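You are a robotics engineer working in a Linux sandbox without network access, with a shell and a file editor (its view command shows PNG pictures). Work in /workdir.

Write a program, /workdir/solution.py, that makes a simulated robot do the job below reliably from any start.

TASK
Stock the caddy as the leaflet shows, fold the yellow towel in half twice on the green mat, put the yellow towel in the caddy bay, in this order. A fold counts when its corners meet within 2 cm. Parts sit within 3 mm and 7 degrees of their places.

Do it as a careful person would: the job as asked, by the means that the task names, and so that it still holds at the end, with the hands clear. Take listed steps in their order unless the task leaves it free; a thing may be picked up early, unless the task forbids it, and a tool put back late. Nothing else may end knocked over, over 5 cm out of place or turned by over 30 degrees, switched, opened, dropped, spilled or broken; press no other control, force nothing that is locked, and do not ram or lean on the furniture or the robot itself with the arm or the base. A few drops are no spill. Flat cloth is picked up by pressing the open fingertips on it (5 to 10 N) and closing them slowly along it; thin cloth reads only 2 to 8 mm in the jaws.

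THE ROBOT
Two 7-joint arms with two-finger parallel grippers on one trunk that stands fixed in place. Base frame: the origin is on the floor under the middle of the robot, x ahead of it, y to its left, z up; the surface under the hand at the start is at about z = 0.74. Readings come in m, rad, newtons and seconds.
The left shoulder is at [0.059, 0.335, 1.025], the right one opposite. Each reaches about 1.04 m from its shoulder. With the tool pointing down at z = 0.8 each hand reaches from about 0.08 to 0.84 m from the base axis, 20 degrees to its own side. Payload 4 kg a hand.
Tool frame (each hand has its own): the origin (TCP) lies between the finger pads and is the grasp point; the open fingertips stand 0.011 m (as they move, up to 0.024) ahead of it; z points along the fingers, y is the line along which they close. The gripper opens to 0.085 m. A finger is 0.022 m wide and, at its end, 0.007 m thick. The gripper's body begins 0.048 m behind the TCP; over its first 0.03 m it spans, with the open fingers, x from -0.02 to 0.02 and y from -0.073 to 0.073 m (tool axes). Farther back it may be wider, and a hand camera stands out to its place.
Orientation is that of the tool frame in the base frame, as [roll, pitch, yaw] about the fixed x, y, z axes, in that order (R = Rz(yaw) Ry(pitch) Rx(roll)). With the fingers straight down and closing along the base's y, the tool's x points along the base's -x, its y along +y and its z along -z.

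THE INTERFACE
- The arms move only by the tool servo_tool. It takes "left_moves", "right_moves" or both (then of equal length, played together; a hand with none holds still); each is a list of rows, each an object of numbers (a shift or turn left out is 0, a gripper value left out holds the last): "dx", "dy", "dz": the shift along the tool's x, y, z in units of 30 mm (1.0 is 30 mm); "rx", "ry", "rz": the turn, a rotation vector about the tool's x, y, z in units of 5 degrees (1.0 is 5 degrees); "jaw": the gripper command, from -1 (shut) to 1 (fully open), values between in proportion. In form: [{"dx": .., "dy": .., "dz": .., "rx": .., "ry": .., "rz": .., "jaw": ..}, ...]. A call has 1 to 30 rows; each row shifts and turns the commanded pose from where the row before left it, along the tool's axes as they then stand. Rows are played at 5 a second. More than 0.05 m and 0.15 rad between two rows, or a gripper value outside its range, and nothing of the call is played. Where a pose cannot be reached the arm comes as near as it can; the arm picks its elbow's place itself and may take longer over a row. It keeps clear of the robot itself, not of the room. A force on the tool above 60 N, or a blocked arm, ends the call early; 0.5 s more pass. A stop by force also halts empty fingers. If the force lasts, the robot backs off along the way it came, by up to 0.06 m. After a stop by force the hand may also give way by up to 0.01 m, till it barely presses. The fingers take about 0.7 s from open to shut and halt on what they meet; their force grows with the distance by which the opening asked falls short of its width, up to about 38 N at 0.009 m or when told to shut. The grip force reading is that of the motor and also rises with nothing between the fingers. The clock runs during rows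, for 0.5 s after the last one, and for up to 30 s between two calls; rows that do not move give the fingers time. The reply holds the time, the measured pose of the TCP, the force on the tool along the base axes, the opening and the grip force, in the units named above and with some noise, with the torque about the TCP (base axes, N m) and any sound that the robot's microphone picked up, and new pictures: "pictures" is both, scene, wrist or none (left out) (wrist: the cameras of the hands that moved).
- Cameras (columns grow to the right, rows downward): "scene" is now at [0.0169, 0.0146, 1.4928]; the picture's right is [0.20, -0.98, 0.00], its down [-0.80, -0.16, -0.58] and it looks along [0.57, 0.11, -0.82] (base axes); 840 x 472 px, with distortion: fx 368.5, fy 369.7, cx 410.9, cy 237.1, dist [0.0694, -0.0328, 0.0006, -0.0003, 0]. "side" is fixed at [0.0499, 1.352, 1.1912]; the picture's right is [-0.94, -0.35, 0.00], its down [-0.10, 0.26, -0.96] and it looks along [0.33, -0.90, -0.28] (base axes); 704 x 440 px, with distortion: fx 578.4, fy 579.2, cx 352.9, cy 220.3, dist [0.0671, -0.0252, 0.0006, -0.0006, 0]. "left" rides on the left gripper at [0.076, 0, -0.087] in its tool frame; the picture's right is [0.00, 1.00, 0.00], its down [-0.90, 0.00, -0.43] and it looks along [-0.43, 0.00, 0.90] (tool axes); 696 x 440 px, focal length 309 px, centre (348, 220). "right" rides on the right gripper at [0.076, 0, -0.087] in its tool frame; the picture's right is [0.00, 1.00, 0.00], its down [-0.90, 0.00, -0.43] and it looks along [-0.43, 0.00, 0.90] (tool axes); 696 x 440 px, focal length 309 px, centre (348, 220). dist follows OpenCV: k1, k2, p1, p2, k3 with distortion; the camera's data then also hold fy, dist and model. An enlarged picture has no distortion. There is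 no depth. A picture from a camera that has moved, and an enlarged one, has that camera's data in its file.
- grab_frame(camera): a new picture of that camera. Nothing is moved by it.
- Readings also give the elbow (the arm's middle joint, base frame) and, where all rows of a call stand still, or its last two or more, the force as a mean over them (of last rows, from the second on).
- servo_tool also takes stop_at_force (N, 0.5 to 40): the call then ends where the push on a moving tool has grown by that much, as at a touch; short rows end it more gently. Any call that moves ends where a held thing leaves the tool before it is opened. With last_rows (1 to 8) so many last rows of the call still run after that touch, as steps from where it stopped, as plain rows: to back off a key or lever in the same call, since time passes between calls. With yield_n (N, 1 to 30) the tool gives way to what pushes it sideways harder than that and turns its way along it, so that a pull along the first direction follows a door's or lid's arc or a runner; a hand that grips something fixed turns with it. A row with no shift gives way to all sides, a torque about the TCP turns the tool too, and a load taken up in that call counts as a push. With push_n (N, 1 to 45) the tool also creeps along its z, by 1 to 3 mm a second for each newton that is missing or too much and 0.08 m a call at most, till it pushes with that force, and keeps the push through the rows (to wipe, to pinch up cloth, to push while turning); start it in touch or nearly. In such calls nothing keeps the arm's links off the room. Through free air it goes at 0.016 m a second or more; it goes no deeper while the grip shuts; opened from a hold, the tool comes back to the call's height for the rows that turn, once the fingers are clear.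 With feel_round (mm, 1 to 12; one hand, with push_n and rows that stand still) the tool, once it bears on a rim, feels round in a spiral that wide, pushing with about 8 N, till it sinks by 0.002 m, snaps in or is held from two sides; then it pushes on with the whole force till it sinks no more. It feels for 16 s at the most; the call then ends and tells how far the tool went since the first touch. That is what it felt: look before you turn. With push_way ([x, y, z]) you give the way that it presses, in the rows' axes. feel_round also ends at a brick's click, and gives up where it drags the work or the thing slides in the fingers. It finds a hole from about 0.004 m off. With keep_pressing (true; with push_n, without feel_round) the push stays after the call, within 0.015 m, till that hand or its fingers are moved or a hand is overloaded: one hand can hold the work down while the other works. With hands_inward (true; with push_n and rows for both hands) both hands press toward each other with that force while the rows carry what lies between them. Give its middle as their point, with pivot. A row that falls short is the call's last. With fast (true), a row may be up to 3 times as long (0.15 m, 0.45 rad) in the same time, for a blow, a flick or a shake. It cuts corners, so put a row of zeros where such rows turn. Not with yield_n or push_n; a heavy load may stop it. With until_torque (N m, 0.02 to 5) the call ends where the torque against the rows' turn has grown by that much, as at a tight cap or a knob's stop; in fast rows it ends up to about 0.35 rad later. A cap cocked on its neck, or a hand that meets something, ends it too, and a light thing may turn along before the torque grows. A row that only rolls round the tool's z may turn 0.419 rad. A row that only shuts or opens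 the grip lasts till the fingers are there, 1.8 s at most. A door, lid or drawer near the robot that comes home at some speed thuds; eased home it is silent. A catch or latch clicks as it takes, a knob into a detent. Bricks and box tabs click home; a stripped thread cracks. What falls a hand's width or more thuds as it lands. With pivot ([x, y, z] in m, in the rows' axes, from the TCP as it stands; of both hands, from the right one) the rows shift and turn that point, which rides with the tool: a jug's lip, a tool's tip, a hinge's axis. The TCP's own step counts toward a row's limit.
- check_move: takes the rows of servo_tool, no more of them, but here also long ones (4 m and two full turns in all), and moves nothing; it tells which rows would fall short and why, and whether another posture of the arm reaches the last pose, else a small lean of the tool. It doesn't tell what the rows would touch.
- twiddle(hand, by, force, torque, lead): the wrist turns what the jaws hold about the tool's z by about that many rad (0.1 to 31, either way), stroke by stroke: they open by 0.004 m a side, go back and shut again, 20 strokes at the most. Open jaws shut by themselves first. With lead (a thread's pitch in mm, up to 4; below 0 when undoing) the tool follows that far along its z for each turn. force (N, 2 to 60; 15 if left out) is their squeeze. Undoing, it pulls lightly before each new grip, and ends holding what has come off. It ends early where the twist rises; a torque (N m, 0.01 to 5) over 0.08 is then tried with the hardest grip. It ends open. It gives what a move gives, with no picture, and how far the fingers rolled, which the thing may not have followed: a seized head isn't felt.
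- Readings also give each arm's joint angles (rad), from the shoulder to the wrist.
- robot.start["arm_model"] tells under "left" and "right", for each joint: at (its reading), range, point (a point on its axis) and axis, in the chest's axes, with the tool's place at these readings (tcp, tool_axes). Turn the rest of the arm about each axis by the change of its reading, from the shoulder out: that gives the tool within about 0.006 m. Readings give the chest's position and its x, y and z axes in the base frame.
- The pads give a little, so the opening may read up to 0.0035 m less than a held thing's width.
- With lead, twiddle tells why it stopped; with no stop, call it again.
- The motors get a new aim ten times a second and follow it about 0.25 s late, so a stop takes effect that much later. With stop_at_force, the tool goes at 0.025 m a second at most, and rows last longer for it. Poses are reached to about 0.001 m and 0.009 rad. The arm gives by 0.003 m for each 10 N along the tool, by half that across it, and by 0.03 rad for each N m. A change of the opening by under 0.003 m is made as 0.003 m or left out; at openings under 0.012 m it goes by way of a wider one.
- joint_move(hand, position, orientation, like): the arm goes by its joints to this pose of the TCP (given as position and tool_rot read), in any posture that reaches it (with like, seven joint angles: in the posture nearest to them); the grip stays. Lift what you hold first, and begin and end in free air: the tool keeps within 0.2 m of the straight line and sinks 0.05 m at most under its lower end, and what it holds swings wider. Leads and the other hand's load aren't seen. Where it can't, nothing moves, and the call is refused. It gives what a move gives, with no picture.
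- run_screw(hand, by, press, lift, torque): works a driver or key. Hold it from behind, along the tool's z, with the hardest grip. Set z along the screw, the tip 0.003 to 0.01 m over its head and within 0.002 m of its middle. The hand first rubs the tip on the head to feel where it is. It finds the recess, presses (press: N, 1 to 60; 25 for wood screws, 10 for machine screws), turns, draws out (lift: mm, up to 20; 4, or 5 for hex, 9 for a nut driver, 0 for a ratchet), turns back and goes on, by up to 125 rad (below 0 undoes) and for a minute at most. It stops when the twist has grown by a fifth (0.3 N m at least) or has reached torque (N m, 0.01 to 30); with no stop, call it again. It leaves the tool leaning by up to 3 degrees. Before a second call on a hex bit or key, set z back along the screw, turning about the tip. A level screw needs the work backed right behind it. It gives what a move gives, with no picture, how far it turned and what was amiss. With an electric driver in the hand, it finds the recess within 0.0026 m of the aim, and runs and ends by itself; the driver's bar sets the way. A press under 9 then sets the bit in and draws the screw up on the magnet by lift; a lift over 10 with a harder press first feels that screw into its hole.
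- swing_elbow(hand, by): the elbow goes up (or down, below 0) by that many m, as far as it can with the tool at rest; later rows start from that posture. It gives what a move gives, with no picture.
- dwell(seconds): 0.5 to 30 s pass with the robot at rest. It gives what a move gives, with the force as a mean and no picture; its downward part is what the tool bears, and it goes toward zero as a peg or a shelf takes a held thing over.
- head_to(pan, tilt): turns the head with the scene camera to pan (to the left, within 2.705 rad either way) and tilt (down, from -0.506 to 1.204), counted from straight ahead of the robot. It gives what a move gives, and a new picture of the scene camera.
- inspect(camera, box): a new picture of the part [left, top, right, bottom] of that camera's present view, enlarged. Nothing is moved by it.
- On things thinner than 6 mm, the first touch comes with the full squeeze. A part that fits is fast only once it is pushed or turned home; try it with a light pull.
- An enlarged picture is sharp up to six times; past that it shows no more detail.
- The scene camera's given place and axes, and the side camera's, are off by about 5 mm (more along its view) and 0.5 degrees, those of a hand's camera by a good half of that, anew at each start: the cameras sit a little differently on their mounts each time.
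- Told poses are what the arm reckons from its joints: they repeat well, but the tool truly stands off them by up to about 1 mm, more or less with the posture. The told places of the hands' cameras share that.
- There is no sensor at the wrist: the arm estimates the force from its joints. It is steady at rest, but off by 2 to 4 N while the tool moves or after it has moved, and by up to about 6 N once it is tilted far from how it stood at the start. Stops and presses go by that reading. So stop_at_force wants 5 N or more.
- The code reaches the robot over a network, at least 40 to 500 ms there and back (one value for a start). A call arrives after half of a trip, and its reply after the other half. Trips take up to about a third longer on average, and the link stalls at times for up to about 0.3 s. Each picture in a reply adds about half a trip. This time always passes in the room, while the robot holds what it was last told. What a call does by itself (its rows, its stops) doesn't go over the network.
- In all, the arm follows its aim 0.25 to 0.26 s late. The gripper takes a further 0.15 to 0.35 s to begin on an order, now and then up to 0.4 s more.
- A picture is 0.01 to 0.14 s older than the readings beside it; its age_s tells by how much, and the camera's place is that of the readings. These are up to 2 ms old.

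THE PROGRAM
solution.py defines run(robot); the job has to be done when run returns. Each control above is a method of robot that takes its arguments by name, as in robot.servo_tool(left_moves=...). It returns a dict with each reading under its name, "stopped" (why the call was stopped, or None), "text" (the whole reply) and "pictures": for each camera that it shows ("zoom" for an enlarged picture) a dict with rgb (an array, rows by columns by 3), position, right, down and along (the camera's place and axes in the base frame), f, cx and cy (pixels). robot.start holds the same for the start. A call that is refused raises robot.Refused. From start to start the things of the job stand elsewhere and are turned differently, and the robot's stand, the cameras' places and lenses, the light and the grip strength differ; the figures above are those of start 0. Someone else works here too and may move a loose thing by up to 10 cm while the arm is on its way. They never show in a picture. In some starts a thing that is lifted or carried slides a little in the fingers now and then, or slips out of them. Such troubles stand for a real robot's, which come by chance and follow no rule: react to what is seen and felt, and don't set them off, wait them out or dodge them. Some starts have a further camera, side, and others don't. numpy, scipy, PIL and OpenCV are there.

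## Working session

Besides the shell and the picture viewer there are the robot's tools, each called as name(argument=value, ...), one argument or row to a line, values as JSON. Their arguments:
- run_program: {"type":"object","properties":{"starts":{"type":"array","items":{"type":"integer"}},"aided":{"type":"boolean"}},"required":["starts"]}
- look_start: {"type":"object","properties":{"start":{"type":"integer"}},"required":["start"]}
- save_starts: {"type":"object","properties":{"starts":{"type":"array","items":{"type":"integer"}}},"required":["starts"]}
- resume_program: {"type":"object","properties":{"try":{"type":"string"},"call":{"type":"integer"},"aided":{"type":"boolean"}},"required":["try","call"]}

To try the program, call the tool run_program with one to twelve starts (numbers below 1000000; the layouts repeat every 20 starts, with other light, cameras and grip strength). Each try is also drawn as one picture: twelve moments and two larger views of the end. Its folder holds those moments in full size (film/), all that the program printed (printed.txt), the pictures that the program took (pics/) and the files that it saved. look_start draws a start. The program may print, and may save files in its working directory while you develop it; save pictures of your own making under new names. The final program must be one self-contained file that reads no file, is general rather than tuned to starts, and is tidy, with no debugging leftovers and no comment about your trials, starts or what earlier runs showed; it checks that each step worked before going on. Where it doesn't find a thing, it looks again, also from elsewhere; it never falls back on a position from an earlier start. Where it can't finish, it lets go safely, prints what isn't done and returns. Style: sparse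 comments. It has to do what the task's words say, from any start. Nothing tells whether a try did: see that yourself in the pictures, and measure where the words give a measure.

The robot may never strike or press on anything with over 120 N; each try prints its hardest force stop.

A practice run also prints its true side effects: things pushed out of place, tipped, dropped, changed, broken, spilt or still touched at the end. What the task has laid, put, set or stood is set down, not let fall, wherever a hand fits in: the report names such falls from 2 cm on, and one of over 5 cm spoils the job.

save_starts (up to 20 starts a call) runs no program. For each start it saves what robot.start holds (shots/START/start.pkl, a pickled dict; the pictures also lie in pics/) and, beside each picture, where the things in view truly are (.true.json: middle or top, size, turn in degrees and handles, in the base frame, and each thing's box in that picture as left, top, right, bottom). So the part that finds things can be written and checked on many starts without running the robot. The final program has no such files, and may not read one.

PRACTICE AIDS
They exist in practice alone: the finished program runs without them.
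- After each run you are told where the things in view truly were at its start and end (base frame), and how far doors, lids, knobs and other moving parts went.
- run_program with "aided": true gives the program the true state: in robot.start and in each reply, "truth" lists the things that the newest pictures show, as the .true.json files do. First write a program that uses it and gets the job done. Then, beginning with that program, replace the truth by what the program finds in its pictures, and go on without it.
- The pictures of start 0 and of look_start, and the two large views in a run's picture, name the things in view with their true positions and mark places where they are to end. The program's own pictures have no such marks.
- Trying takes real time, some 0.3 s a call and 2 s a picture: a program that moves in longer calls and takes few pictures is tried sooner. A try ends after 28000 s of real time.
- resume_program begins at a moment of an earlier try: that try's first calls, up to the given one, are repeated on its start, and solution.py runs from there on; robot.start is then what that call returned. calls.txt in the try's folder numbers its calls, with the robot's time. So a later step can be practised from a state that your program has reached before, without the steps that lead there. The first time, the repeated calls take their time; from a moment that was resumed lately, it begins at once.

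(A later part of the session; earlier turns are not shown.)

```bash
cd /workdir && sed -n 279,460p src/towel.py
```

```text
    def trail(self, hand):
        """Lifts what this hand holds and draws it down across the mat."""
        way, end = (unit((0.6, 0.8)), self.mat + (0.1, 0.186)) if hand == "left" else (-X, self.mat - (0.19, 0.06))
        posts, now = self.posts(), self.fingertips(hand)
        lift = [posture(hand, now, max(height, now[2] - MAT), yaw_lean(self.rot(hand))[0], posts) for height in (0.15, 0.4)]
        yaw = bearing(way) + np.pi / 2 if hand == "left" else -np.pi / 2
        path = [posture(hand, end - back * way, height, yaw, posts) for back, height in ((0.42, 0.46), (0.42, 0.42), (0.06, 0.07), (0, 0.01))]
        self.go({hand: lift + path[:1]})
        self.go({hand: path[1:]}, speed=0.12)
        self.let_go({hand: way}, 0.03, 0.02)

    def fetch(self, cloth):
        """Brings the towel back to the mat by a pinch in its midst."""
        spots, posts = cloth.plan.points[cloth.depth > 0.4 * cloth.depth.max()][::60, :2], self.posts()
        for xy in sorted(spots, key=lambda xy: norm(xy - cloth.centre) + self.dice.normal(0, 0.01)):
            ways = [way for closing in (X, Y) for way in Grip(xy - BITE / 2 * closing, closing, BITE).ways("left", posts)]
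            if ways:
                grips = {"left": min(ways, key=lambda way: way.cost)}
                self.park("right")
                self.hover(grips)
                self.pinch(grips)
                return self.trail("left")
        raise Unfinished("the towel is out of reach")

    def pair_grips(self, cloth, i, j, on_top):
        """The best grips at these two points of the outline and the way to lay the towel out from them, with their cost."""
        best = (np.inf, None, None)
        for ends, way in (((i, j), X), ((j, i), -X)):
            swing = wrap(np.pi / 2 - bearing(cloth.rim[ends[0]] - cloth.rim[ends[1]]))
            if abs(swing) < 2.0:
                closing = left_of(cloth.rim[j] - cloth.rim[i])
                grips, cost = best_pair(*(tip_grips(cloth, k, closing, 1.6, on_top(k), h, self.posts(), swing) for h, k in zip(HANDS, ends)))
                best = min(best, (0.04 * cost + 0.005 * abs(swing) + 0.025 * (way[0] < 0), grips, way), key=lambda b: b[0])
        return best

    def choose_pair(self, cloth):
        """Grips at two points that likely lie on one edge of the towel, the way to lay it, and whether these are its corners."""
        like = dict(cloth.tips())
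        pairs = [(i, j) for i in like for j in like if i != j]
        for i in [i for i in like if like[i] > 0.2]:
            after, before = cloth.legs(i)
            pairs += [(i, after), (before, i)]
        options = []
        for i, j in pairs:
            d, stray, q = norm(cloth.rim[i] - cloth.rim[j]), cloth.stray(i, j), [like.get(k, 0.0) for k in (i, j)]
            stale = sum(norm(cloth.rim[k] - xy) < 0.07 for k in (i, j) for xy in self.let_go_at)
            if d > 0.11 and (j - i) % len(cloth.rim) < len(cloth.rim) / 2:
                score = 0.12 * sum(np.sqrt(q)) + 0.5 * min(d, 0.62 - d) - (2 - 1.5 * np.sqrt(min(q))) * stray - 0.06 * stale
                score -= 3 * max(0, 0.285 - d) * (cloth.area > 0.62 * AREA)
                options.append((score + self.dice.normal(0, 0.002 * min(self.flips, 12)), i, j, cloth.area > 0.7 * AREA and 0.275 < d < 0.335 and stray < 0.015))

        def layered(k):
            return cloth.area < 0.6 * AREA and like.get(k, 0) > 0.2 and min(norm(cloth.rim[e] - cloth.rim[k]) for e in cloth.legs(k)) > 0.12

        best = (0.09, None, None, False)
        for score, i, j, clean in sorted(options)[::-1]:
            if score > best[0]:
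                cost, grips, way = self.pair_grips(cloth, i, j, layered)
                best = max(best, (score - cost, grips, way, clean), key=lambda b: b[0])
        log("   best %.3f" % best[0], best[2:])
        return best[1:]

    def lay_out(self, bar, way=X, length=None, drop=0.305):
        """Lays whatever hangs from the hands down along way."""
        x = self.mat[0]
        start, end = (max(x - 0.25, 0.28), min(x + 0.14, 0.77)) if way[0] > 0 else (min(x + 0.21, 0.83), x - 0.135)
        self.laid, self.ironed = way, []
        bar.go((bar.middle, 0.36), length=length, strict=False)
        bar.lay(np.array([end, self.mat[1] - 0.01]), way, drop, abs(end - start) - drop + 0.02, 0.006, np.pi / 2, 0.11, False)
        self.let_go({h: way for h in HANDS}, 0.016, 0.03)

    def spread(self, cloth, grips, way, taut, peel):
        self.pinch_tips(grips, peel)
        bar = Bar(self)
        extent = np.abs((cloth.rim - grips["left"].tip) @ left_of(unit(grips["left"].tip - grips["right"].tip))).max()
        bar.go((bar.middle, 0.16), (bar.middle, 0.36), length=bar.length - 0.004, speed=0.15)
        if not taut:
            bar.go((np.array([max(self.mat[0] - 0.19, 0.3), self.mat[1]]), 0.37), angle=np.pi / 2, speed=0.15)
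            bar.go((bar.middle, 0.37), length=0.44, stop_at_force=5)
            log("   taut", mm(bar.length))
        if cloth.area < 0.85 * AREA:
            extent = SIDES[int(not 0.298 < bar.length < 0.325)]
        self.lay_out(bar, way, bar.length - 0.006 * (not taut), np.clip(extent - 0.02, 0.278, 0.305))

    def iron(self, hand, grip):
        """One fingertip holds the cloth while the other strokes outward over the rim, which turns over whatever is folded in there."""
        pose = lambda w, height: grip.heeled(w, height, -0.0006)
        self.make_room(hand)
        if not self.fly(hand, *pose(0.012, 0.05), 0.012):
            raise Lost
        self.move(hand, *pose(0.012, 0.004), speed=0.08)
        self.go({hand: [(*pose(w, 0.004), w) for w in np.r_[[0.012] * 3, np.linspace(0.012, grip.w, 9)]] + [(None,)] * 2}, push_n=6)
        log("   ironed", hand, round(1000 * (self.pos(hand)[2] - tip(grip.w) - MAT), 1), round(self.force(hand)[2], 1), grip.side)
        above = self.pos(hand) + 0.05 * UP
        if self.move(hand, above, speed=0.1)["stopped"]:
            self.move(hand, above, speed=0.1)

    def smooth(self, cloth):
        """Irons out the corners where the outline stays short of them; False if there is nothing left to try."""
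        posts, done = self.posts(), []
        for lack, xy, out in cloth.lacks(self.laid):
            xy = cloth.lane(xy, out) if (0.009 if (xy - cloth.centre) @ self.laid > 0 else 0.016) < lack < 0.045 else None
            tried = [before for p, before in self.ironed if xy is not None and norm(p - xy) < 0.06]
            if xy is None or tried and lack > tried[-1] - 0.004 or len(tried) > 1:
                continue
            ways = [(way.cost + 0.1 * (h == "right"), h, way) for h in HANDS for way in Grip(xy + 0.026 * out, -out, 0.082).ways(h, posts) if abs(way.side) < 0.5]
            log("   lane", mm(lack), mm(xy - cloth.centre), out.round(1), len(ways), len(tried))
            if ways and (xy + 0.026 * out)[0] > self.mat[0] - MAT_HALF[0]:
                _, hand, way = min(ways, key=lambda w: w[0])
                self.iron(hand, way)
                done.append((xy, lack))
        self.ironed += done
        return bool(done)

    def flatten(self, cloth, folded):
        """One step toward a flat towel; a folded one is opened by the top layer at its open edge, which lies far."""
        self.flips += 1
        if folded == 2:
            return self.shake_out(cloth, True, X + Y)
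        if folded:
            ends = (np.linalg.norm(cloth.rim - corner, axis=1).argmin() for corner in facing(cloth.quad(), X)[:2])
            (_, grips, way), taut = self.pair_grips(cloth, *ends, lambda k: True), False
        else:
            grips, way, taut = self.choose_pair(cloth) if self.let_go_at else (None, None, False)
        if grips:
            drawing("it%02d" % self.round, self.view, cloth, [g.tip for g in grips.values()])
            self.spread(cloth, grips, way, taut, folded)
        else:
            self.shake_out(cloth, folded or self.round and self.dice.random() < 0.4)

    def unpinch(self, hands):
        """Opens with the fingertips pressed on, which strokes the ridge flat."""
        self.play({h: [{"jaw": 2 * w / MAX_OPEN - 1} for w in (0.012, 0.012, 0.012, 0.012, 0.02, 0.028, 0.036, 0.044, 0.044, 0.044)] for h in hands}, push_n=4)
        self.go({h: [(self.pos(h) + 0.03 * UP,)] for h in hands}, speed=0.1)

    def recover(self):
        """Puts down whatever the hands still hold and lifts them clear."""
        held = [h for h in HANDS if self.holds_cloth(h)]
        if held and max(self.fingertips(h)[2] for h in held) < MAT + 0.02:
            self.unpinch(held)
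        elif len(held) == 2:
            self.lay_out(Bar(self))
        elif held:
            self.make_room(held[0])
            self.trail(held[0])
        self.rise([h for h in HANDS if self.pos(h)[2] < 0.95] or HANDS)


def facing(quad, way):
    """The corners anticlockwise, beginning with the two on the side that faces this way."""
    return max((np.roll(quad, k, 0) for k in range(4)), key=lambda q: unit(q[0] + q[1] - q[2] - q[3]) @ way)


def bare(whole, top, xy, way, lanes, percentile):
    """By how much the top layer stays short of the outline this way."""
    return max(0.0, np.percentile([whole.reach(xy, way, [lane]) - top.reach(xy, way, [lane]) for lane in lanes], percentile))


class Folder(Spreader):
    """Folds the flat towel by lifting it along the fold line and laying the hanging halves down on each other."""

    def line_grips(self, quad):
        """Top grips at both ends of the line that halves the quad from side to side, closing across that line."""
        a, b, c, d = facing(quad, Y)
        ends = (a + b) / 2, (c + d) / 2
        swing, closing = wrap(np.pi / 2 - bearing(ends[0] - ends[1])), -left_of(unit(ends[0] - ends[1]))
        ways = [Grip(xy + 0.021 * unit(quad.mean(0) - xy) - 0.022 * closing, closing, 0.044).ways(h, self.posts(), swing) for h, xy in zip(HANDS, ends)]
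        grips, _ = best_pair(*ways)
        if not grips:
            raise Lost
        return grips

    def centre_grip(self, hand, grip, inset, inward, length=0.0, shift=0.0):
        """Moves a hovering grip to the middle of its edge; what the edge lacks of length is rucked up at its far end."""
        xy = grip.xy + grip.w / 2 * grip.closing
        cloth = self.close_look(hand, xy, 0.2)
        if not cloth.found:
            raise Lost
        edge = xy - inward * cloth.reach(xy, -inward, np.outer(np.linspace(-0.025, 0.025, 6), grip.closing))
        ahead, behind = (cloth.reach(edge, s * grip.closing, np.outer(np.linspace(0.012, 0.05, 8), inward)) for s in (1, -1))
        middle = edge + inset * inward + (ahead - behind + max(length - ahead - behind, 0) * grip.closing[0]) / 2 * grip.closing
        log("   centre", hand, "moved", mm([(middle - xy) @ grip.closing, (middle - xy) @ inward]), "edge", mm(ahead + behind))
```

```bash
cd /workdir && cat src/shop.py && sed -n 255,263p src/base.py
```

```text
class Unfinished(Exception):
    pass


class Bench(Body):
    """The robot at the table: where things stand, and moves that keep clear of them."""

    def __init__(self, robot):
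        super().__init__(robot)
        self.mount = {h: np.zeros(6) for h in HANDS}
        self.caddy = None
        self.loose, self.stocked, self.in_hand = [], [], None

    def look(self, hand):
        return View(self.note(self.robot.grab_frame(camera=hand))["pictures"][hand]).corrected(self.mount[hand])

    def hole(self, i):
        return placed(self.caddy, HOLES[i, :2])

    def posts(self):
        """What stands on the table, as upright cylinders; the strip behind the caddy is left to the leaflet."""
        parts = self.loose + [(LEAFLET[i], self.hole(i)) for i in self.stocked]
        walls = np.r_[np.linspace((-1, 1), (1, 1), 24), np.linspace((-1, -1), (1, -1), 24), np.linspace((-1, -1), (-1, 1), 18)] * (CADDY_HALF - 0.008)
        return np.array([(*xy, kind.radius, FLOOR + kind.height) for kind, xy in parts] + [(*xy, 0.008, 0.774) for xy in placed(self.caddy, walls)] +
                        [(*placed(self.caddy, (0.27 + 0.27 * (z - TABLE), y)), 0.02, z) for y in np.arange(-0.3, 0.2, 0.02) for z in (0.8, 0.9, 1.005)])

    def route(self, hand, p, R, w, load=None):
        """Waypoints up, across and down to a pose, as low as the things on the table allow; load is the radius and the drop of a held part."""
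        posts, ends = self.posts(), ((self.pos(hand), self.rot(hand)), (p, R))
        for z in np.arange(min(q[2] for q, _ in ends), 1.2, 0.015):
            tops = [(q, S) if z <= q[2] else (at(q, z), reaching(hand, at(q, z), *yaw_lean(S))) for q, S in ends]
            line = np.linspace(*(unwound(hand, *top) for top in tops), 24)[1:-1]
            balls = np.concatenate([hand_balls(q[:3], down(q[3], q[4:]), max(w, self.width(hand))) for q in line])
            if gap_to_posts(balls, posts) > 0.015 and (not load or gap_to_posts(np.c_[line[:, :2], line[:, 2] - load[1], np.zeros(len(line))], posts + [0, 0, load[0] + 0.01, 0]) > 0.015):
                break
        return [tops[0], (*tops[1], None if load else w), (p, R)]

    def fly(self, hand, p, R, w, speed=0.24):
        self.go({hand: self.route(hand, p, R, w)}, speed)
        return norm(self.pos(hand) - p) < 0.004

    def park(self, hand):
        p = at(self.caddy[:2] + (-0.05, 0.42), 1.05) if hand == "left" else np.array([0.42, self.caddy[1] - 0.25, 1.05])
        self.fly(hand, p, reaching(hand, p, outward(hand, p) + np.pi), MAX_OPEN)

    def scene_views(self):
        """Pictures of the table from the head, turned more and more ways."""
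        yield View(self.note(self.robot.grab_frame(camera="scene"))["pictures"]["scene"])
        aside = {h: at((0.35, 1.5 * SHOULDER[h][1]), 1.12) for h in HANDS}
        self.go({h: [self.leaning(h, at(self.pos(h), 1.12)), (p, reaching(h, p, outward(h, p) + np.pi))] for h, p in aside.items()})
        for pan in (0.0, -0.5, 0.5):
            yield View(self.note(self.robot.head_to(pan=pan, tilt=0.95))["pictures"]["scene"])

    def find_caddy(self):
        for view in self.scene_views():
            self.caddy, match = caddy_guess(view)
            if match > 0.7:
                return
        raise Unfinished("the caddy was not found")

    def calibrate(self, hand):
        """Looks at the caddy's empty holes from several sides, which places both the caddy and the hand's camera."""
        self.park(HANDS[hand == "left"])
        for attempt in range(3):
            block, views = at(placed(self.caddy, BLOCK_MIDDLE), BLOCK), []
            for yaw, distance in ((-1.5, 0.13), (0, 0.2), (1.5, 0.13), (-0.7, 0.16), (0.7, 0.16))[:3 + 2 * attempt]:
                self.fly(hand, *eye_pose(hand, block, outward(hand, block) + np.pi + yaw, distance), MAX_OPEN)
                views.append(self.look(hand))
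            fit = mount_error(views, self.caddy)
            if fit:
                self.mount[hand], self.caddy = fit
                return
            self.park(hand)
            self.find_caddy()
        raise Unfinished("the caddy's holes were not found")

    def parts_view(self, hand="right"):
        return PartsView(self.look(hand), placed(self.caddy, (0.04, -0.23)), self.width(hand))

    def sight_caddy(self, hand):
        """Takes the caddy's pose anew from its empty holes and its parts; returns the numbers of the parts that stand in their holes."""
        self.park(HANDS[hand == "left"])
        for _ in range(3):
            block, views = at(placed(self.caddy, BLOCK_MIDDLE), 0.82), []
            for ahead in (0.09, 0.03):
                self.fly(hand, *eye_pose(hand, block, outward(hand, block) + np.pi, 0.2, ahead), MAX_OPEN)
                views.append(self.parts_view(hand))
            empty = [i for i in range(len(HOLES)) if i not in self.stocked]
            found = find_holes(views[0].view, self.caddy, empty, 0.02, 0.08) if empty else {}
            matches = {i: pinpoint(views, SUNK[i], self.hole(i), 0.018) for i in self.stocked}
            found.update({i: xy for i, (xy, match) in matches.items() if match > 0.08})
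            if len(found) >= 4:
                pose = fitted(self.caddy, found)
                agree = [i for i, xy in found.items() if norm(xy - placed(pose, HOLES[i, :2])) < 0.004]
                log("   caddy", mm(pose - self.caddy), {i: (mm(xy - placed(pose, HOLES[i, :2])), int(100 * m)) for i, (xy, m) in matches.items()})
                if len(agree) >= 4:
                    self.caddy = pose
                    return [i for i in agree if i in self.stocked]
            self.park(hand)
            self.find_caddy()
        raise Unfinished("the caddy was not found again")


class Stocker(Bench):
    """Moves the parts into the caddy with the right hand."""

    def survey_parts(self, passes=1):
        """Looks along the right of the caddy at least so many times, and again while parts are missing."""
        wanted = [kind for i, kind in enumerate(LEAFLET) if i not in self.stocked]
        views = []
        for k, y in enumerate((-0.235, -0.17, -0.33), 1):
            for x in (0.16, 0.02, -0.13):
                self.fly("right", *eye_pose("right", at(placed(self.caddy, (x, y)), 0.8), np.pi / 2, 0.31, 0.0), MAX_OPEN)
                views.append(self.parts_view())
            self.loose = find_parts(views, wanted, placed(self.caddy, (0.03, -0.21)), 0.17 + 0.04 * k, self.caddy)
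            if len(self.loose) == len(wanted) and k >= passes:
                break
        plugs = [xy for kind, xy in self.loose if kind is PLUG]
        if len(plugs) == 2:
            self.rack_turn = bearing(plugs[0] - plugs[1])

    def plan_grip(self, i, xy):
        """The hand's orientation at the part and at its hole, such that both are in reach and clear of the other things."""
        kind, posts = LEAFLET[i], self.posts()

        def ways(p, w, lean, yaws):
            for yaw in yaws:
                R = down(yaw, -lean * heading(yaw))
                if abs(roll("right", p, yaw)) < 2.5 and in_reach("right", p, R, 0.02) and in_reach("right", p + 0.06 * UP, R, 0.01):
                    gap = min(gap_to_posts(hand_balls(p - s * R[:, 2], R, w), posts[(posts[:, 3] > 0.78)]) for s in (0, 0.03, 0.06))
                    yield 0.05 * abs(roll("right", p, yaw)) + 100 * max(0, 0.015 - gap), yaw, R

        # The leaflet shows the plugs' flats along the caddy's sides.
        twist = self.caddy[2] - self.rack_turn if kind is PLUG else 0.0
        yaws, options = np.radians(np.arange(0, 360, 10)), []
        for lean in (0, 0.1, -0.1, 0.2, -0.2, 0.3, -0.3, 0.4, -0.4, 0.5, 0.6):
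            if options and min(o[0] for o in options) < abs(lean):
                break
            takes = ways(at(xy, kind.foot + kind.grip), kind.freed + 0.008, lean, yaws)
            puts = list(ways(at(self.hole(i), FLOOR + kind.grip), kind.freed, lean, yaws + twist))
            options += [(a[0] + b[0] + abs(lean) + 0.02 * abs(a[1] - b[1]), a[2], b[2]) for a in takes for b in puts
                        if kind is not PLUG or abs(wrap(6 * (b[1] - a[1] - twist))) < 0.1]
        if not options:
            raise Unfinished("the " + kind.name + " is out of reach")
        return min(options, key=lambda o: o[0])[1:]

    def holds_part(self, kind):
        return abs(self.width("right") - kind.held) < 0.004

    def back_off(self, kind):
        p, R = self.pos("right"), self.rot("right")
        self.move("right", w=kind.freed)
        self.move("right", p - max(0.065, kind.height - kind.grip + 0.045) * R[:, 2], speed=0.1)

    def set_down(self, kind, xy):
        """Lowers whatever is still in the hand till it stands, and lets go."""
        if self.width("right") > 0.004:
            self.move("right", at(xy, kind.foot + kind.grip), speed=0.025, stop_at_force=6)
        self.back_off(kind)

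    def take(self, kind, xy, R):
        """Where the part stood, if it is now in the hand."""
        self.fly("right", *eye_pose("right", at(xy, kind.foot + kind.height), yaw_lean(R)[0], 0.09, 0.07), 0.07)
        views = [self.parts_view()]
        xy, match = pinpoint(views, kind, xy)
        log("   top", kind.name, mm(xy), "%.2f" % match)
        w = kind.freed + 0.008
        self.fly("right", at(xy, kind.foot + kind.grip) - 0.075 * R[:, 2], R, max(w, 0.05), speed=0.15)
        views.append(self.parts_view())
        xy, match = pinpoint(views, kind, xy)
        last = likeness(views[1:], kind, xy[None], 0.0015)[0]
        log("   near", (1000 * xy).round(1), "%.2f %.2f" % (match, last))
        if match < 0.07 or last < 0.03:
            return None
        p = at(xy, kind.foot + kind.grip)
        self.go({"right": [(p - 0.06 * R[:, 2], R, w), (None,), (p,)]}, speed=0.1)
        if norm(self.pos("right") - p) < 0.003:
            self.move("right", w=0.0)
        log("   shut", self.width("right"), self.force("right"), mm(self.pos("right") - p))
        if not self.holds_part(kind):
            return self.back_off(kind)
        self.move("right", p + 0.035 * UP, speed=0.05)
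        log("   up", self.width("right"))
        return xy if self.holds_part(kind) else self.set_down(kind, xy)

    def bring(self, kind, xy, foot, R):
        self.go({"right": self.route("right", at(xy, foot + kind.grip), R, kind.held, (kind.radius, kind.grip + 0.008))}, speed=0.15)

    def sight_holes(self):
        """Updates the caddy's pose from the holes that the right hand's camera sees; False if they aren't there."""
        empty = [i for i in range(len(HOLES)) if i not in self.stocked]
        found = find_holes(self.look("right"), self.caddy, empty, 0.008)
        log("   holes", {j: (1000 * (xy - self.hole(j))).round(1).tolist() for j, xy in found.items()})
        if found:
            self.caddy = fitted(self.caddy, found)
        return bool(found)

    def put(self, i, R):
        kind = LEAFLET[i]
        over = lambda foot: at(self.hole(i), foot + kind.grip)
        lack = lambda: self.pos("right")[2] - kind.grip - FLOOR
        self.bring(kind, self.hole(i), BLOCK + 0.022, R)
        for _ in range(3):
            if not self.holds_part(kind):
                break
            if not self.sight_holes():
                self.move("right", *self.leaning("right", over(BLOCK + 0.1)), speed=0.12)
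                if not self.sight_holes():
                    break
            self.move("right", over(BLOCK + 0.018), R, speed=0.08)
            self.move("right", over(FLOOR - 0.002), speed=0.025, stop_at_force=7)
            log("   in", mm(self.pos("right") - over(FLOOR)), self.force("right"), self.width("right"))
            if lack() > 0.012 and self.holds_part(kind):
                self.play({"right": [{"jaw": -1}] * 3}, push_n=8, feel_round=5, push_way=(R.T @ -UP).tolist())
                log("   felt", mm(self.pos("right") - over(FLOOR)))
            if lack() < 0.022:
                self.back_off(kind)
                return True
            self.move("right", self.pos("right") + 0.02 * UP, speed=0.05)
        return False

    def stands_in_hole(self, i):
        xy, match = pinpoint([self.parts_view()], SUNK[i], self.hole(i))
        log("   stands", (1000 * (xy - self.hole(i))).round(1), "%.2f" % match)
        return match > 0.06 and norm(xy - self.hole(i)) < 0.004 or i in self.sight_caddy("right")

    def move_part(self, i, xy):
        kind = LEAFLET[i]
        others = [(k, p) for k, p in self.loose if p is not xy]
        everything, self.loose = self.loose, others
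        take, put = self.plan_grip(i, xy)
        log("==", i, kind.name, self.state["clock"], [np.degrees([yaw_lean(R)[0], norm(yaw_lean(R)[1])]).round().tolist() for R in (take, put)])
        self.loose = everything
        xy = self.take(kind, xy, take)
        if xy is None:
            return False
        self.loose, self.in_hand = others, (kind, xy, take)
        if not self.put(i, put):
            self.put_back()
            self.loose = everything
            self.sight_caddy("right")
            return False
        self.in_hand = None
        self.stocked.append(i)
        if not self.stands_in_hole(i):
            self.stocked.pop()
        return i in self.stocked

    def put_back(self):
        (kind, xy, R), self.in_hand = self.in_hand, None
        if self.width("right") > 0.004:
            self.bring(kind, xy, kind.foot + 0.055, R)
        self.set_down(kind, xy)

    def stock(self):
        self.rack_turn = np.pi / 2
        self.survey_parts()
        log("loose", [(k.name[:4], mm(xy)) for k, xy in self.loose])
        for i, kind in enumerate(LEAFLET):
            for attempt in range(6):
                places = [xy for k, xy in self.loose if k is kind]
                if places and self.move_part(i, places[0]):
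                    break
                self.survey_parts(min(attempt + 1, 3))
            else:
                raise Unfinished("the " + kind.name + " could not be stocked")
            if reply["stopped"]:
                break
        return reply

    def go(self, paths, speed=0.2, spin=0.7, **options):
        return self.play(self.rows(paths, speed, spin), **options)

    def move(self, hand, p=None, R=None, w=None, **options):
        return self.go({hand: [(p, R, w)]}, **options)
```

```bash
cd /workdir && cat exp/dbg.py; cat exp/res.py; ls exp; cat mk.sh; cat tmp/fake4.py
```

```text
def log(*a):
    import re
    with open("log.txt", "a") as f:
        print(re.sub(r"np.float64\(([^)]*)\)", r"\1", " ".join(map(str, a))).split("; the commanded")[0], file=f)


def thing(b, name):
    for t in b.state.get("truth", []):
        if t["name"] == name:
            return t


def towel(b):
    return thing(b, "yellow towel")


def mm(v):
    return np.round(np.asarray(v, float) * 1000).astype(int).tolist()


def show(b, tag="", hands=HANDS):
    s = b.state
    log(tag, "t", s["clock"], (s.get("stopped") or "")[:70])
    for h in hands:
        y, l = yaw_lean(b.rot(h))
        log("   ", h, mm(s[h + "_position"]), "yaw %.0f lean %.0f" % (np.degrees(y), np.degrees(norm(l))), "F", s[h + "_force"], "w", s[h + "_gripper_width"], "g", s[h + "_grasp_force"])
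    t = towel(b)
    if t:
        log("    towel", mm(t["own_corners"]), t["lies_open"], t["top_z"])


def snap(b, name, reply, cam):
    cv2.imwrite(name + ".jpg", reply["pictures"][cam]["rgb"][:, :, ::-1])


STARTS = {0: [0.508, 0.193, 1.005], 1: [0.45, 0.095, 1.029], 2: [0.453, 0.084, 1.061], 3: [0.452, 0.084, 1.046], 4: [0.527, 0.132, 0.983], 5: [0.376, 0.025, 1.019], 6: [0.446, 0.108, 1.071], 7: [0.416, 0.197, 1.076], 8: [0.447, 0.108, 1.051], 9: [0.376, 0.011, 0.992], 10: [0.437, 0.143, 1.067], 11: [0.449, 0.097, 1.047], 12: [0.454, 0.074, 1.091], 13: [0.52, 0.159, 1.017], 14: [0.455, 0.068, 1.055], 15: [0.451, 0.093, 1.083], 16: [0.514, 0.176, 1.03], 17: [0.505, 0.2, 1.036], 18: [0.375, 0.033, 1.035], 19: [0.449, 0.097, 1.035]}


def which(robot):
    return min(STARTS, key=lambda k: norm(np.subtract(STARTS[k], robot.start["left_position"])))


def drawing(name, v, c, marks=()):
    im = v.sample(c.plan.points)[:, :, ::-1].copy()
    for p in marks:
        cv2.circle(im, tuple(map(int, c.plan.cell(p))), 5, (255, 0, 0), 2)
    im = im[::-1, ::-1].copy()
    n = c.plan.n - 1
    for i, q in c.tips():
        p = (n - c.plan.cell(c.rim[i])).astype(int)
        cv2.circle(im, tuple(map(int, p)), 3, (0, 0, 255), 1)
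        cv2.putText(im, '%d' % (q * 100), (int(p[0]) + 4, int(p[1])), 0, 0.45, (255, 255, 255), 1)
    im = im[50:-50, 50:-50].copy()
    cv2.putText(im, '%.2f' % (c.area / .09), (320, 16), 0, 0.6, (255, 255, 255), 2)
    cv2.imwrite(name + ".jpg", im)


_note = Body.note


def note(self, reply):
    for line in reply.get("text", "").split("\n"):
        if not line.startswith(("clock", "left_", "right_", "chest", "head", "left joints", "right joints", "taken")) and "times; it has" not in line and "stops so far" not in line and line:
            log("      >", reply.get("clock"), line[:260])
    return _note(self, reply)


Body.note = note


def report(b):
    ts = b.state.get("truth", [])
    c = thing(b, "tractor caddy")
    if c:
        pose = np.r_[c["centre"][:2], np.radians(c["yaw"] + 90)]
        for t in ts:
            if "foot_top_z" in t and t is not c:
                d = local(pose, np.array(t["centre"][:2])) - HOLES[:, :2]
                i = np.argmin(np.linalg.norm(d, axis=1))
                log("TRUE", t["name"][:12], i, mm(d[i]), t["foot_top_z"][0], t["tilt"], t["yaw"] if "spark" in t["name"] else "")


ROUNDS = 40


def nearest_corner(b, p):
    t = towel(b)
    if not t:
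        return None
    d = np.array(t["own_corners"])[:, :len(p)] - p
    i = int(np.argmin(np.linalg.norm(d, axis=1)))
    return i, mm(d[i])


def hanging(b):
    b.note(b.robot.grab_frame(camera="scene"))
    t = towel(b)
    if t:
        log("   hanging", mm(np.array(t["own_corners"]) - [0, 0, MAT]))


def aims(b, grips):
    t = towel(b)
    if t:
        c = np.array(t["own_corners"])[:, :2]
        log("   aims", {h: [(mm((p - g.xy - g.w / 2 * g.closing) @ g.closing), mm((p - g.xy) @ left_of(g.closing))) for p in c] for h, g in grips.items()}, [(round(g.yaw, 2), g.side) for g in grips.values()])


def gaps(b, tag, way, side, fresh=False):
    if fresh:
        b.note(b.robot.grab_frame(camera="scene"))
    t = towel(b)
    if not t:
        return log("   gaps", tag, "no truth")
    c = np.array(t["own_corners"])
    d = np.linalg.norm(c[:, None] - c, axis=-1)
    q = np.c_[c[:, :2] @ way, c[:, :2] @ side, c[:, 2] - MAT]
    if d.max() < 0.1:
        o = np.argsort(q[:, 2])
        log("   gaps", tag, "max", mm(d.max()), [(int(i), mm(q[i] - q[o[0]] * [1, 1, 0])) for i in o])
    else:
        pairs = min((((0, 1), (2, 3)), ((0, 3), (1, 2))), key=lambda p: d[p[0]] + d[p[1]])
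        pairs = [sorted(p, key=lambda i: q[i, 2]) for p in sorted(pairs, key=lambda p: -q[p[0], 1])]
        log("   gaps", tag, [((int(i), int(j)), mm(q[j] - q[i])) for i, j in pairs])


def zoom(b, h, name, box=(98, 60, 598, 380)):
    r = b.note(b.robot.inspect(camera=h, box=list(box)))
    cv2.imwrite(name + ".jpg", r["pictures"]["zoom"]["rgb"][:, :, ::-1])


def corner_zoom(b, cloth, name=None, way=(1, 1)):
    import pickle
    px = b.view.project(at(cloth.farthest(unit(way)) - 0.025 * np.array(way), MAT + 0.005))
    x, y = int(np.clip(px[0], 60, 630)), int(np.clip(px[1], 40, 400))
    r = b.note(b.robot.inspect(camera="left", box=[x - 58, y - 37, x + 58, y + 37]))
    v = View(r["pictures"]["zoom"]).corrected(b.mount["left"])
    name = name or "cz%02d" % b.round
    pickle.dump((r["pictures"]["zoom"], b.mount["left"], towel(b) and towel(b)["own_corners"]), open(name + ".pkl", "wb"))
    cv2.imwrite(name + ".jpg", v.rgb[:, :, ::-1])


def true_gap(b, folds):
    c = np.array(towel(b)["own_corners"])[:, :2]
    d = np.linalg.norm(c[:, None] - c, axis=-1)
    return d.max() if folds == 2 else min(max(d[0, 1], d[2, 3]), max(d[0, 3], d[1, 2]))


def state(b, tag, cloth=None):
    """Per true corner: where it is, how far it is drawn in from the outline's ideal corner, and its height."""
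    cloth = cloth or b.survey_towel()
    t = towel(b)
    quad, (short, stray) = cloth.quad(), cloth.flaws()
    out = []
    for k in np.argsort([wrap(bearing(q - cloth.centre)) for q in quad]):
        q = quad[k]
        name = "nf"[int(q[0] > cloth.centre[0])] + "rl"[int(q[1] > cloth.centre[1])]
        if t:
            c = np.array(t["own_corners"])
            i = np.argmin(np.linalg.norm(c[:, :2] - q, axis=1))
            out.append("%s%d r%d z%d s%d" % (name, i, mm(norm(c[i, :2] - q)), mm(c[i, 2] - MAT), mm(min(short[k], 1))))
    log("  *", tag, "%.2f" % (cloth.area / AREA), mm(cloth.box()), "stray", mm(stray), " | ".join(out))
    return cloth


def corner_pics(b, tag, cloth):
    ims = []
    for q in sorted(cloth.quad(), key=lambda q: wrap(bearing(q - cloth.centre))):
        px = b.view.project(at(q + 0.02 * unit(cloth.centre - q), MAT))
        x, y = int(np.clip(px[0], 60, 630)), int(np.clip(px[1], 40, 400))
        ims.append(cv2.resize(b.robot.inspect(camera="left", box=[x - 58, y - 37, x + 58, y + 37])["pictures"]["zoom"]["rgb"][:, :, ::-1], (420, 268), interpolation=cv2.INTER_AREA))
    cv2.imwrite(tag + ".jpg", np.hstack(ims))


LIMIT = 520


def progress(b, cloth):
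    short, stray = cloth.flaws()
    t = towel(b) or {"lies_open": None, "own_corners": [0]}
    log("===", b.round, b.state["clock"], "folds", b.folds, "area %.2f" % (cloth.area / AREA), "box", mm(cloth.box()), "short", mm(np.minimum(short, 1)), "stray", mm(stray), t["lies_open"], mm(t["own_corners"]))
    drawing("it%02d" % b.round, b.view, cloth)
    if cloth.area > 0.9 * AREA:
        state(b, "", cloth)
    if b.folds:
        gaps(b, "now", Y, X)
    return b.round and b.state["clock"] > LIMIT + 80 * b.folds


def layer_picture(b, view, whole, top):
    a = view.sample(whole.plan.points)[:, :, ::-1].copy()
    for c, colour in ((whole, (0, 0, 255)), (top, (255, 0, 0))):
        if c and c.found:
            for p in c.rim:
                cv2.circle(a, tuple(map(int, whole.plan.cell(p))), 1, colour, -1)
    b.shots = getattr(b, "shots", 0) + 1
    cv2.imwrite("ly%02d_%02d.jpg" % (b.round, b.shots), a[::-1, ::-1])


def resumed(robot):
    b = Folder(robot)
    m, c, mat = CAL
    b.mount, b.caddy, b.mat = {h: np.array(x) for h, x in zip(HANDS, m)}, np.array(c), np.array(mat)
    b.stocked = list(range(8))
    b.dice, b.let_go_at, b.round = np.random.default_rng(0), [], 0
    for h in HANDS:
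        if b.width(h) < 0.012:
            b.jaw[h] = -1.0
    return b


def C(b):
    return np.array(towel(b)["own_corners"])


def side_zoom(b, name, p, half=0.13):
    if not hasattr(b, "side"):
        b.side = View(b.robot.grab_frame(camera="side")["pictures"]["side"])
    px = b.side.project(p)
    k = half * b.side.K[0, 0] / norm(p - b.side.pos)
    zoom(b, "side", name, [int(px[0] - k), int(px[1] - 0.62 * k), int(px[0] + k), int(px[1] + 0.62 * k)])
carry.py
dbg.py
e1.py
e10.py
e11.py
e12.py
e2.py
e3.py
e4.py
e5.py
e6.py
e7.py
e9.py
g1.py
i1.py
i2.py
i3.py
i4.py
i5.py
p1.py
p2.py
points.json
prim.py
q1.py
q2.py
q3.py
r1.py
r2.py
r3.py
r4.py
res.py
res2.py
s1.py
s2.py
s3.py
s4.py
s5.py
s6.py
t10.py
t11.py
t5.py
t8.py
t9.py
u1.py
u2.py
u3.py
u4.py
u5.py
u6.py
u7.py
u8.py
u9.py
v1.py
v2.py
v3.py
v4.py
v5.py
v6.py
v7.py
v8.py
w1.py
w2.py
w3.py
x1.py
#!/bin/bash
cat "$@" > /workdir/solution.py
python3 -m py_compile /workdir/solution.py
import sys,os,time; sys.path.insert(0,'/workdir/tmp')
from fake import *
import solution as S
os.makedirs('/workdir/tmp/f',exist_ok=True); os.chdir('/workdir/tmp/f')

def pic(b,hand,poly,box=(0,0,696,440)):
    k=696/(box[2]-box[0])
    R=b.rot(hand); p=b.pos(hand)
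    j=dict(position=p+R@[.076,0,-.087],right=R@[0,1,0],down=R@[-.9,0,-.43],along=R@[-.43,0,.9],f=309*k,cx=(348-box[0])*k,cy=(220-box[1])*k,rgb=np.zeros((440,696,3),np.uint8))
    j['rgb'][:]=(70,80,65); v=S.View(j)
    cv2.fillPoly(v.rgb,[np.round(v.project([S.at(q,.744) for q in poly])).astype(np.int32)],(200,150,50)); v.rgb+=np.random.randint(0,6,v.rgb.shape,dtype=np.uint8); return j
def rect(x0,x1,y0,y1): return np.array([(x0,y0),(x1,y0),(x1,y1),(x0,y1)])
for k in map(int,sys.argv[1:]):
    r=Fake(k,[]); b=S.Folder(r); c=np.array(S.thing(b,'tractor caddy')['centre']); b.caddy=np.r_[c[:2],0]; m=b.mat=c[:2]+[.025,.345]
    b.stocked=list(range(8))
    e=np.array([max(m[0]-.125,.42),m[1]-.042]); o=S.heading(.75*S.bearing(e-(.06,0))); half=rect(-.015,.155,-.15,.15)@np.array([o,S.left_of(o)])+e
    quarter=rect(-.015,.155,-.15,.005)+(e[0],m[1])
    flat=rect(-.15,.15,-.163,.163)+m
    ear=np.array([(-.15,-.163),(.12,-.163),(.15,-.133),(.15,.163),(-.15,.163)])+m
    seq=[rect(-.07,.07,-.1,.1)+m,np.array([(-.15,-.15),(.15,-.15),(.15,.15)])+m,ear,ear,flat,half,rect(-.015,.185,-.15,.045)+(e[0],m[1]),flat,half,quarter,rect(-.085,.085,-.08,.08)+(c[0]-.056,c[1])]
    good=[0,0,0,0,0,0,0,1,0,0,1,1]
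    st=dict(i=-1)
    old=b.survey_towel
    def survey():
        st['i']+=1; return old()
    b.survey_towel=survey
    r.grab_frame=lambda camera: dict(r.s,pictures={camera:pic(b,camera if camera!='scene' else 'left',seq[st['i']])})
    r.inspect=lambda camera,box: dict(r.s,pictures={'zoom':pic(b,camera,seq[st['i']],box)})
    S.LIMIT=9999
    S.bare=lambda *a:0.0
    ob=b.look_in_bay
    def bay():
        st['i']+=1; return ob()
    b.look_in_bay=bay
    os_=r.servo_tool
    def servo(**kw):
        if 'stop_at_force' in kw: kw={h:v[:1] for h,v in kw.items() if 'moves' in h}; kw={h:[dict(x,**{a:x[a]*.1 for a in('dx','dy','dz','rx','ry','rz')}) for x in v] for h,v in kw.items()}
        n=max(len(v) for h,v in kw.items() if 'moves' in h)
        for i in range(n):
            out=os_(**{h:v[i:i+1] for h,v in kw.items() if 'moves' in h}); r.s['clock']=min(r.s['clock'],500); b.state.update(out)
            B={h:S.hand_balls(b.pos(h),b.rot(h),b.width(h)) for h in S.HANDS}
            g=min(S.gap_to_posts(B[h][4:],b.posts()) for h in B); gb=S.gap_between(*[np.r_[B[h],S.arm_balls(h,b.pos(h),b.rot(h))] for h in B])
            rr=max(abs(S.roll(h,b.pos(h),S.yaw_lean(b.rot(h))[0])) for h in B)
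            if g<.004 or gb<.005 or rr>2.8: print('   ',st['i'],'gap',round(g,3),round(gb,3),'roll',round(rr,2),S.mm(b.pos('left')),S.mm(b.pos('right')))
        if b.jaw['left']<-.99 or True: r.s['left_gripper_width']=max(r.s['left_gripper_width'],.0035); out['left_gripper_width']=r.s['left_gripper_width']
        return out
    r.servo_tool=servo; t=time.time(); print(k,m)
    b.fold(); print('  done',st['i'],'%.0fs'%(time.time()-t))
```

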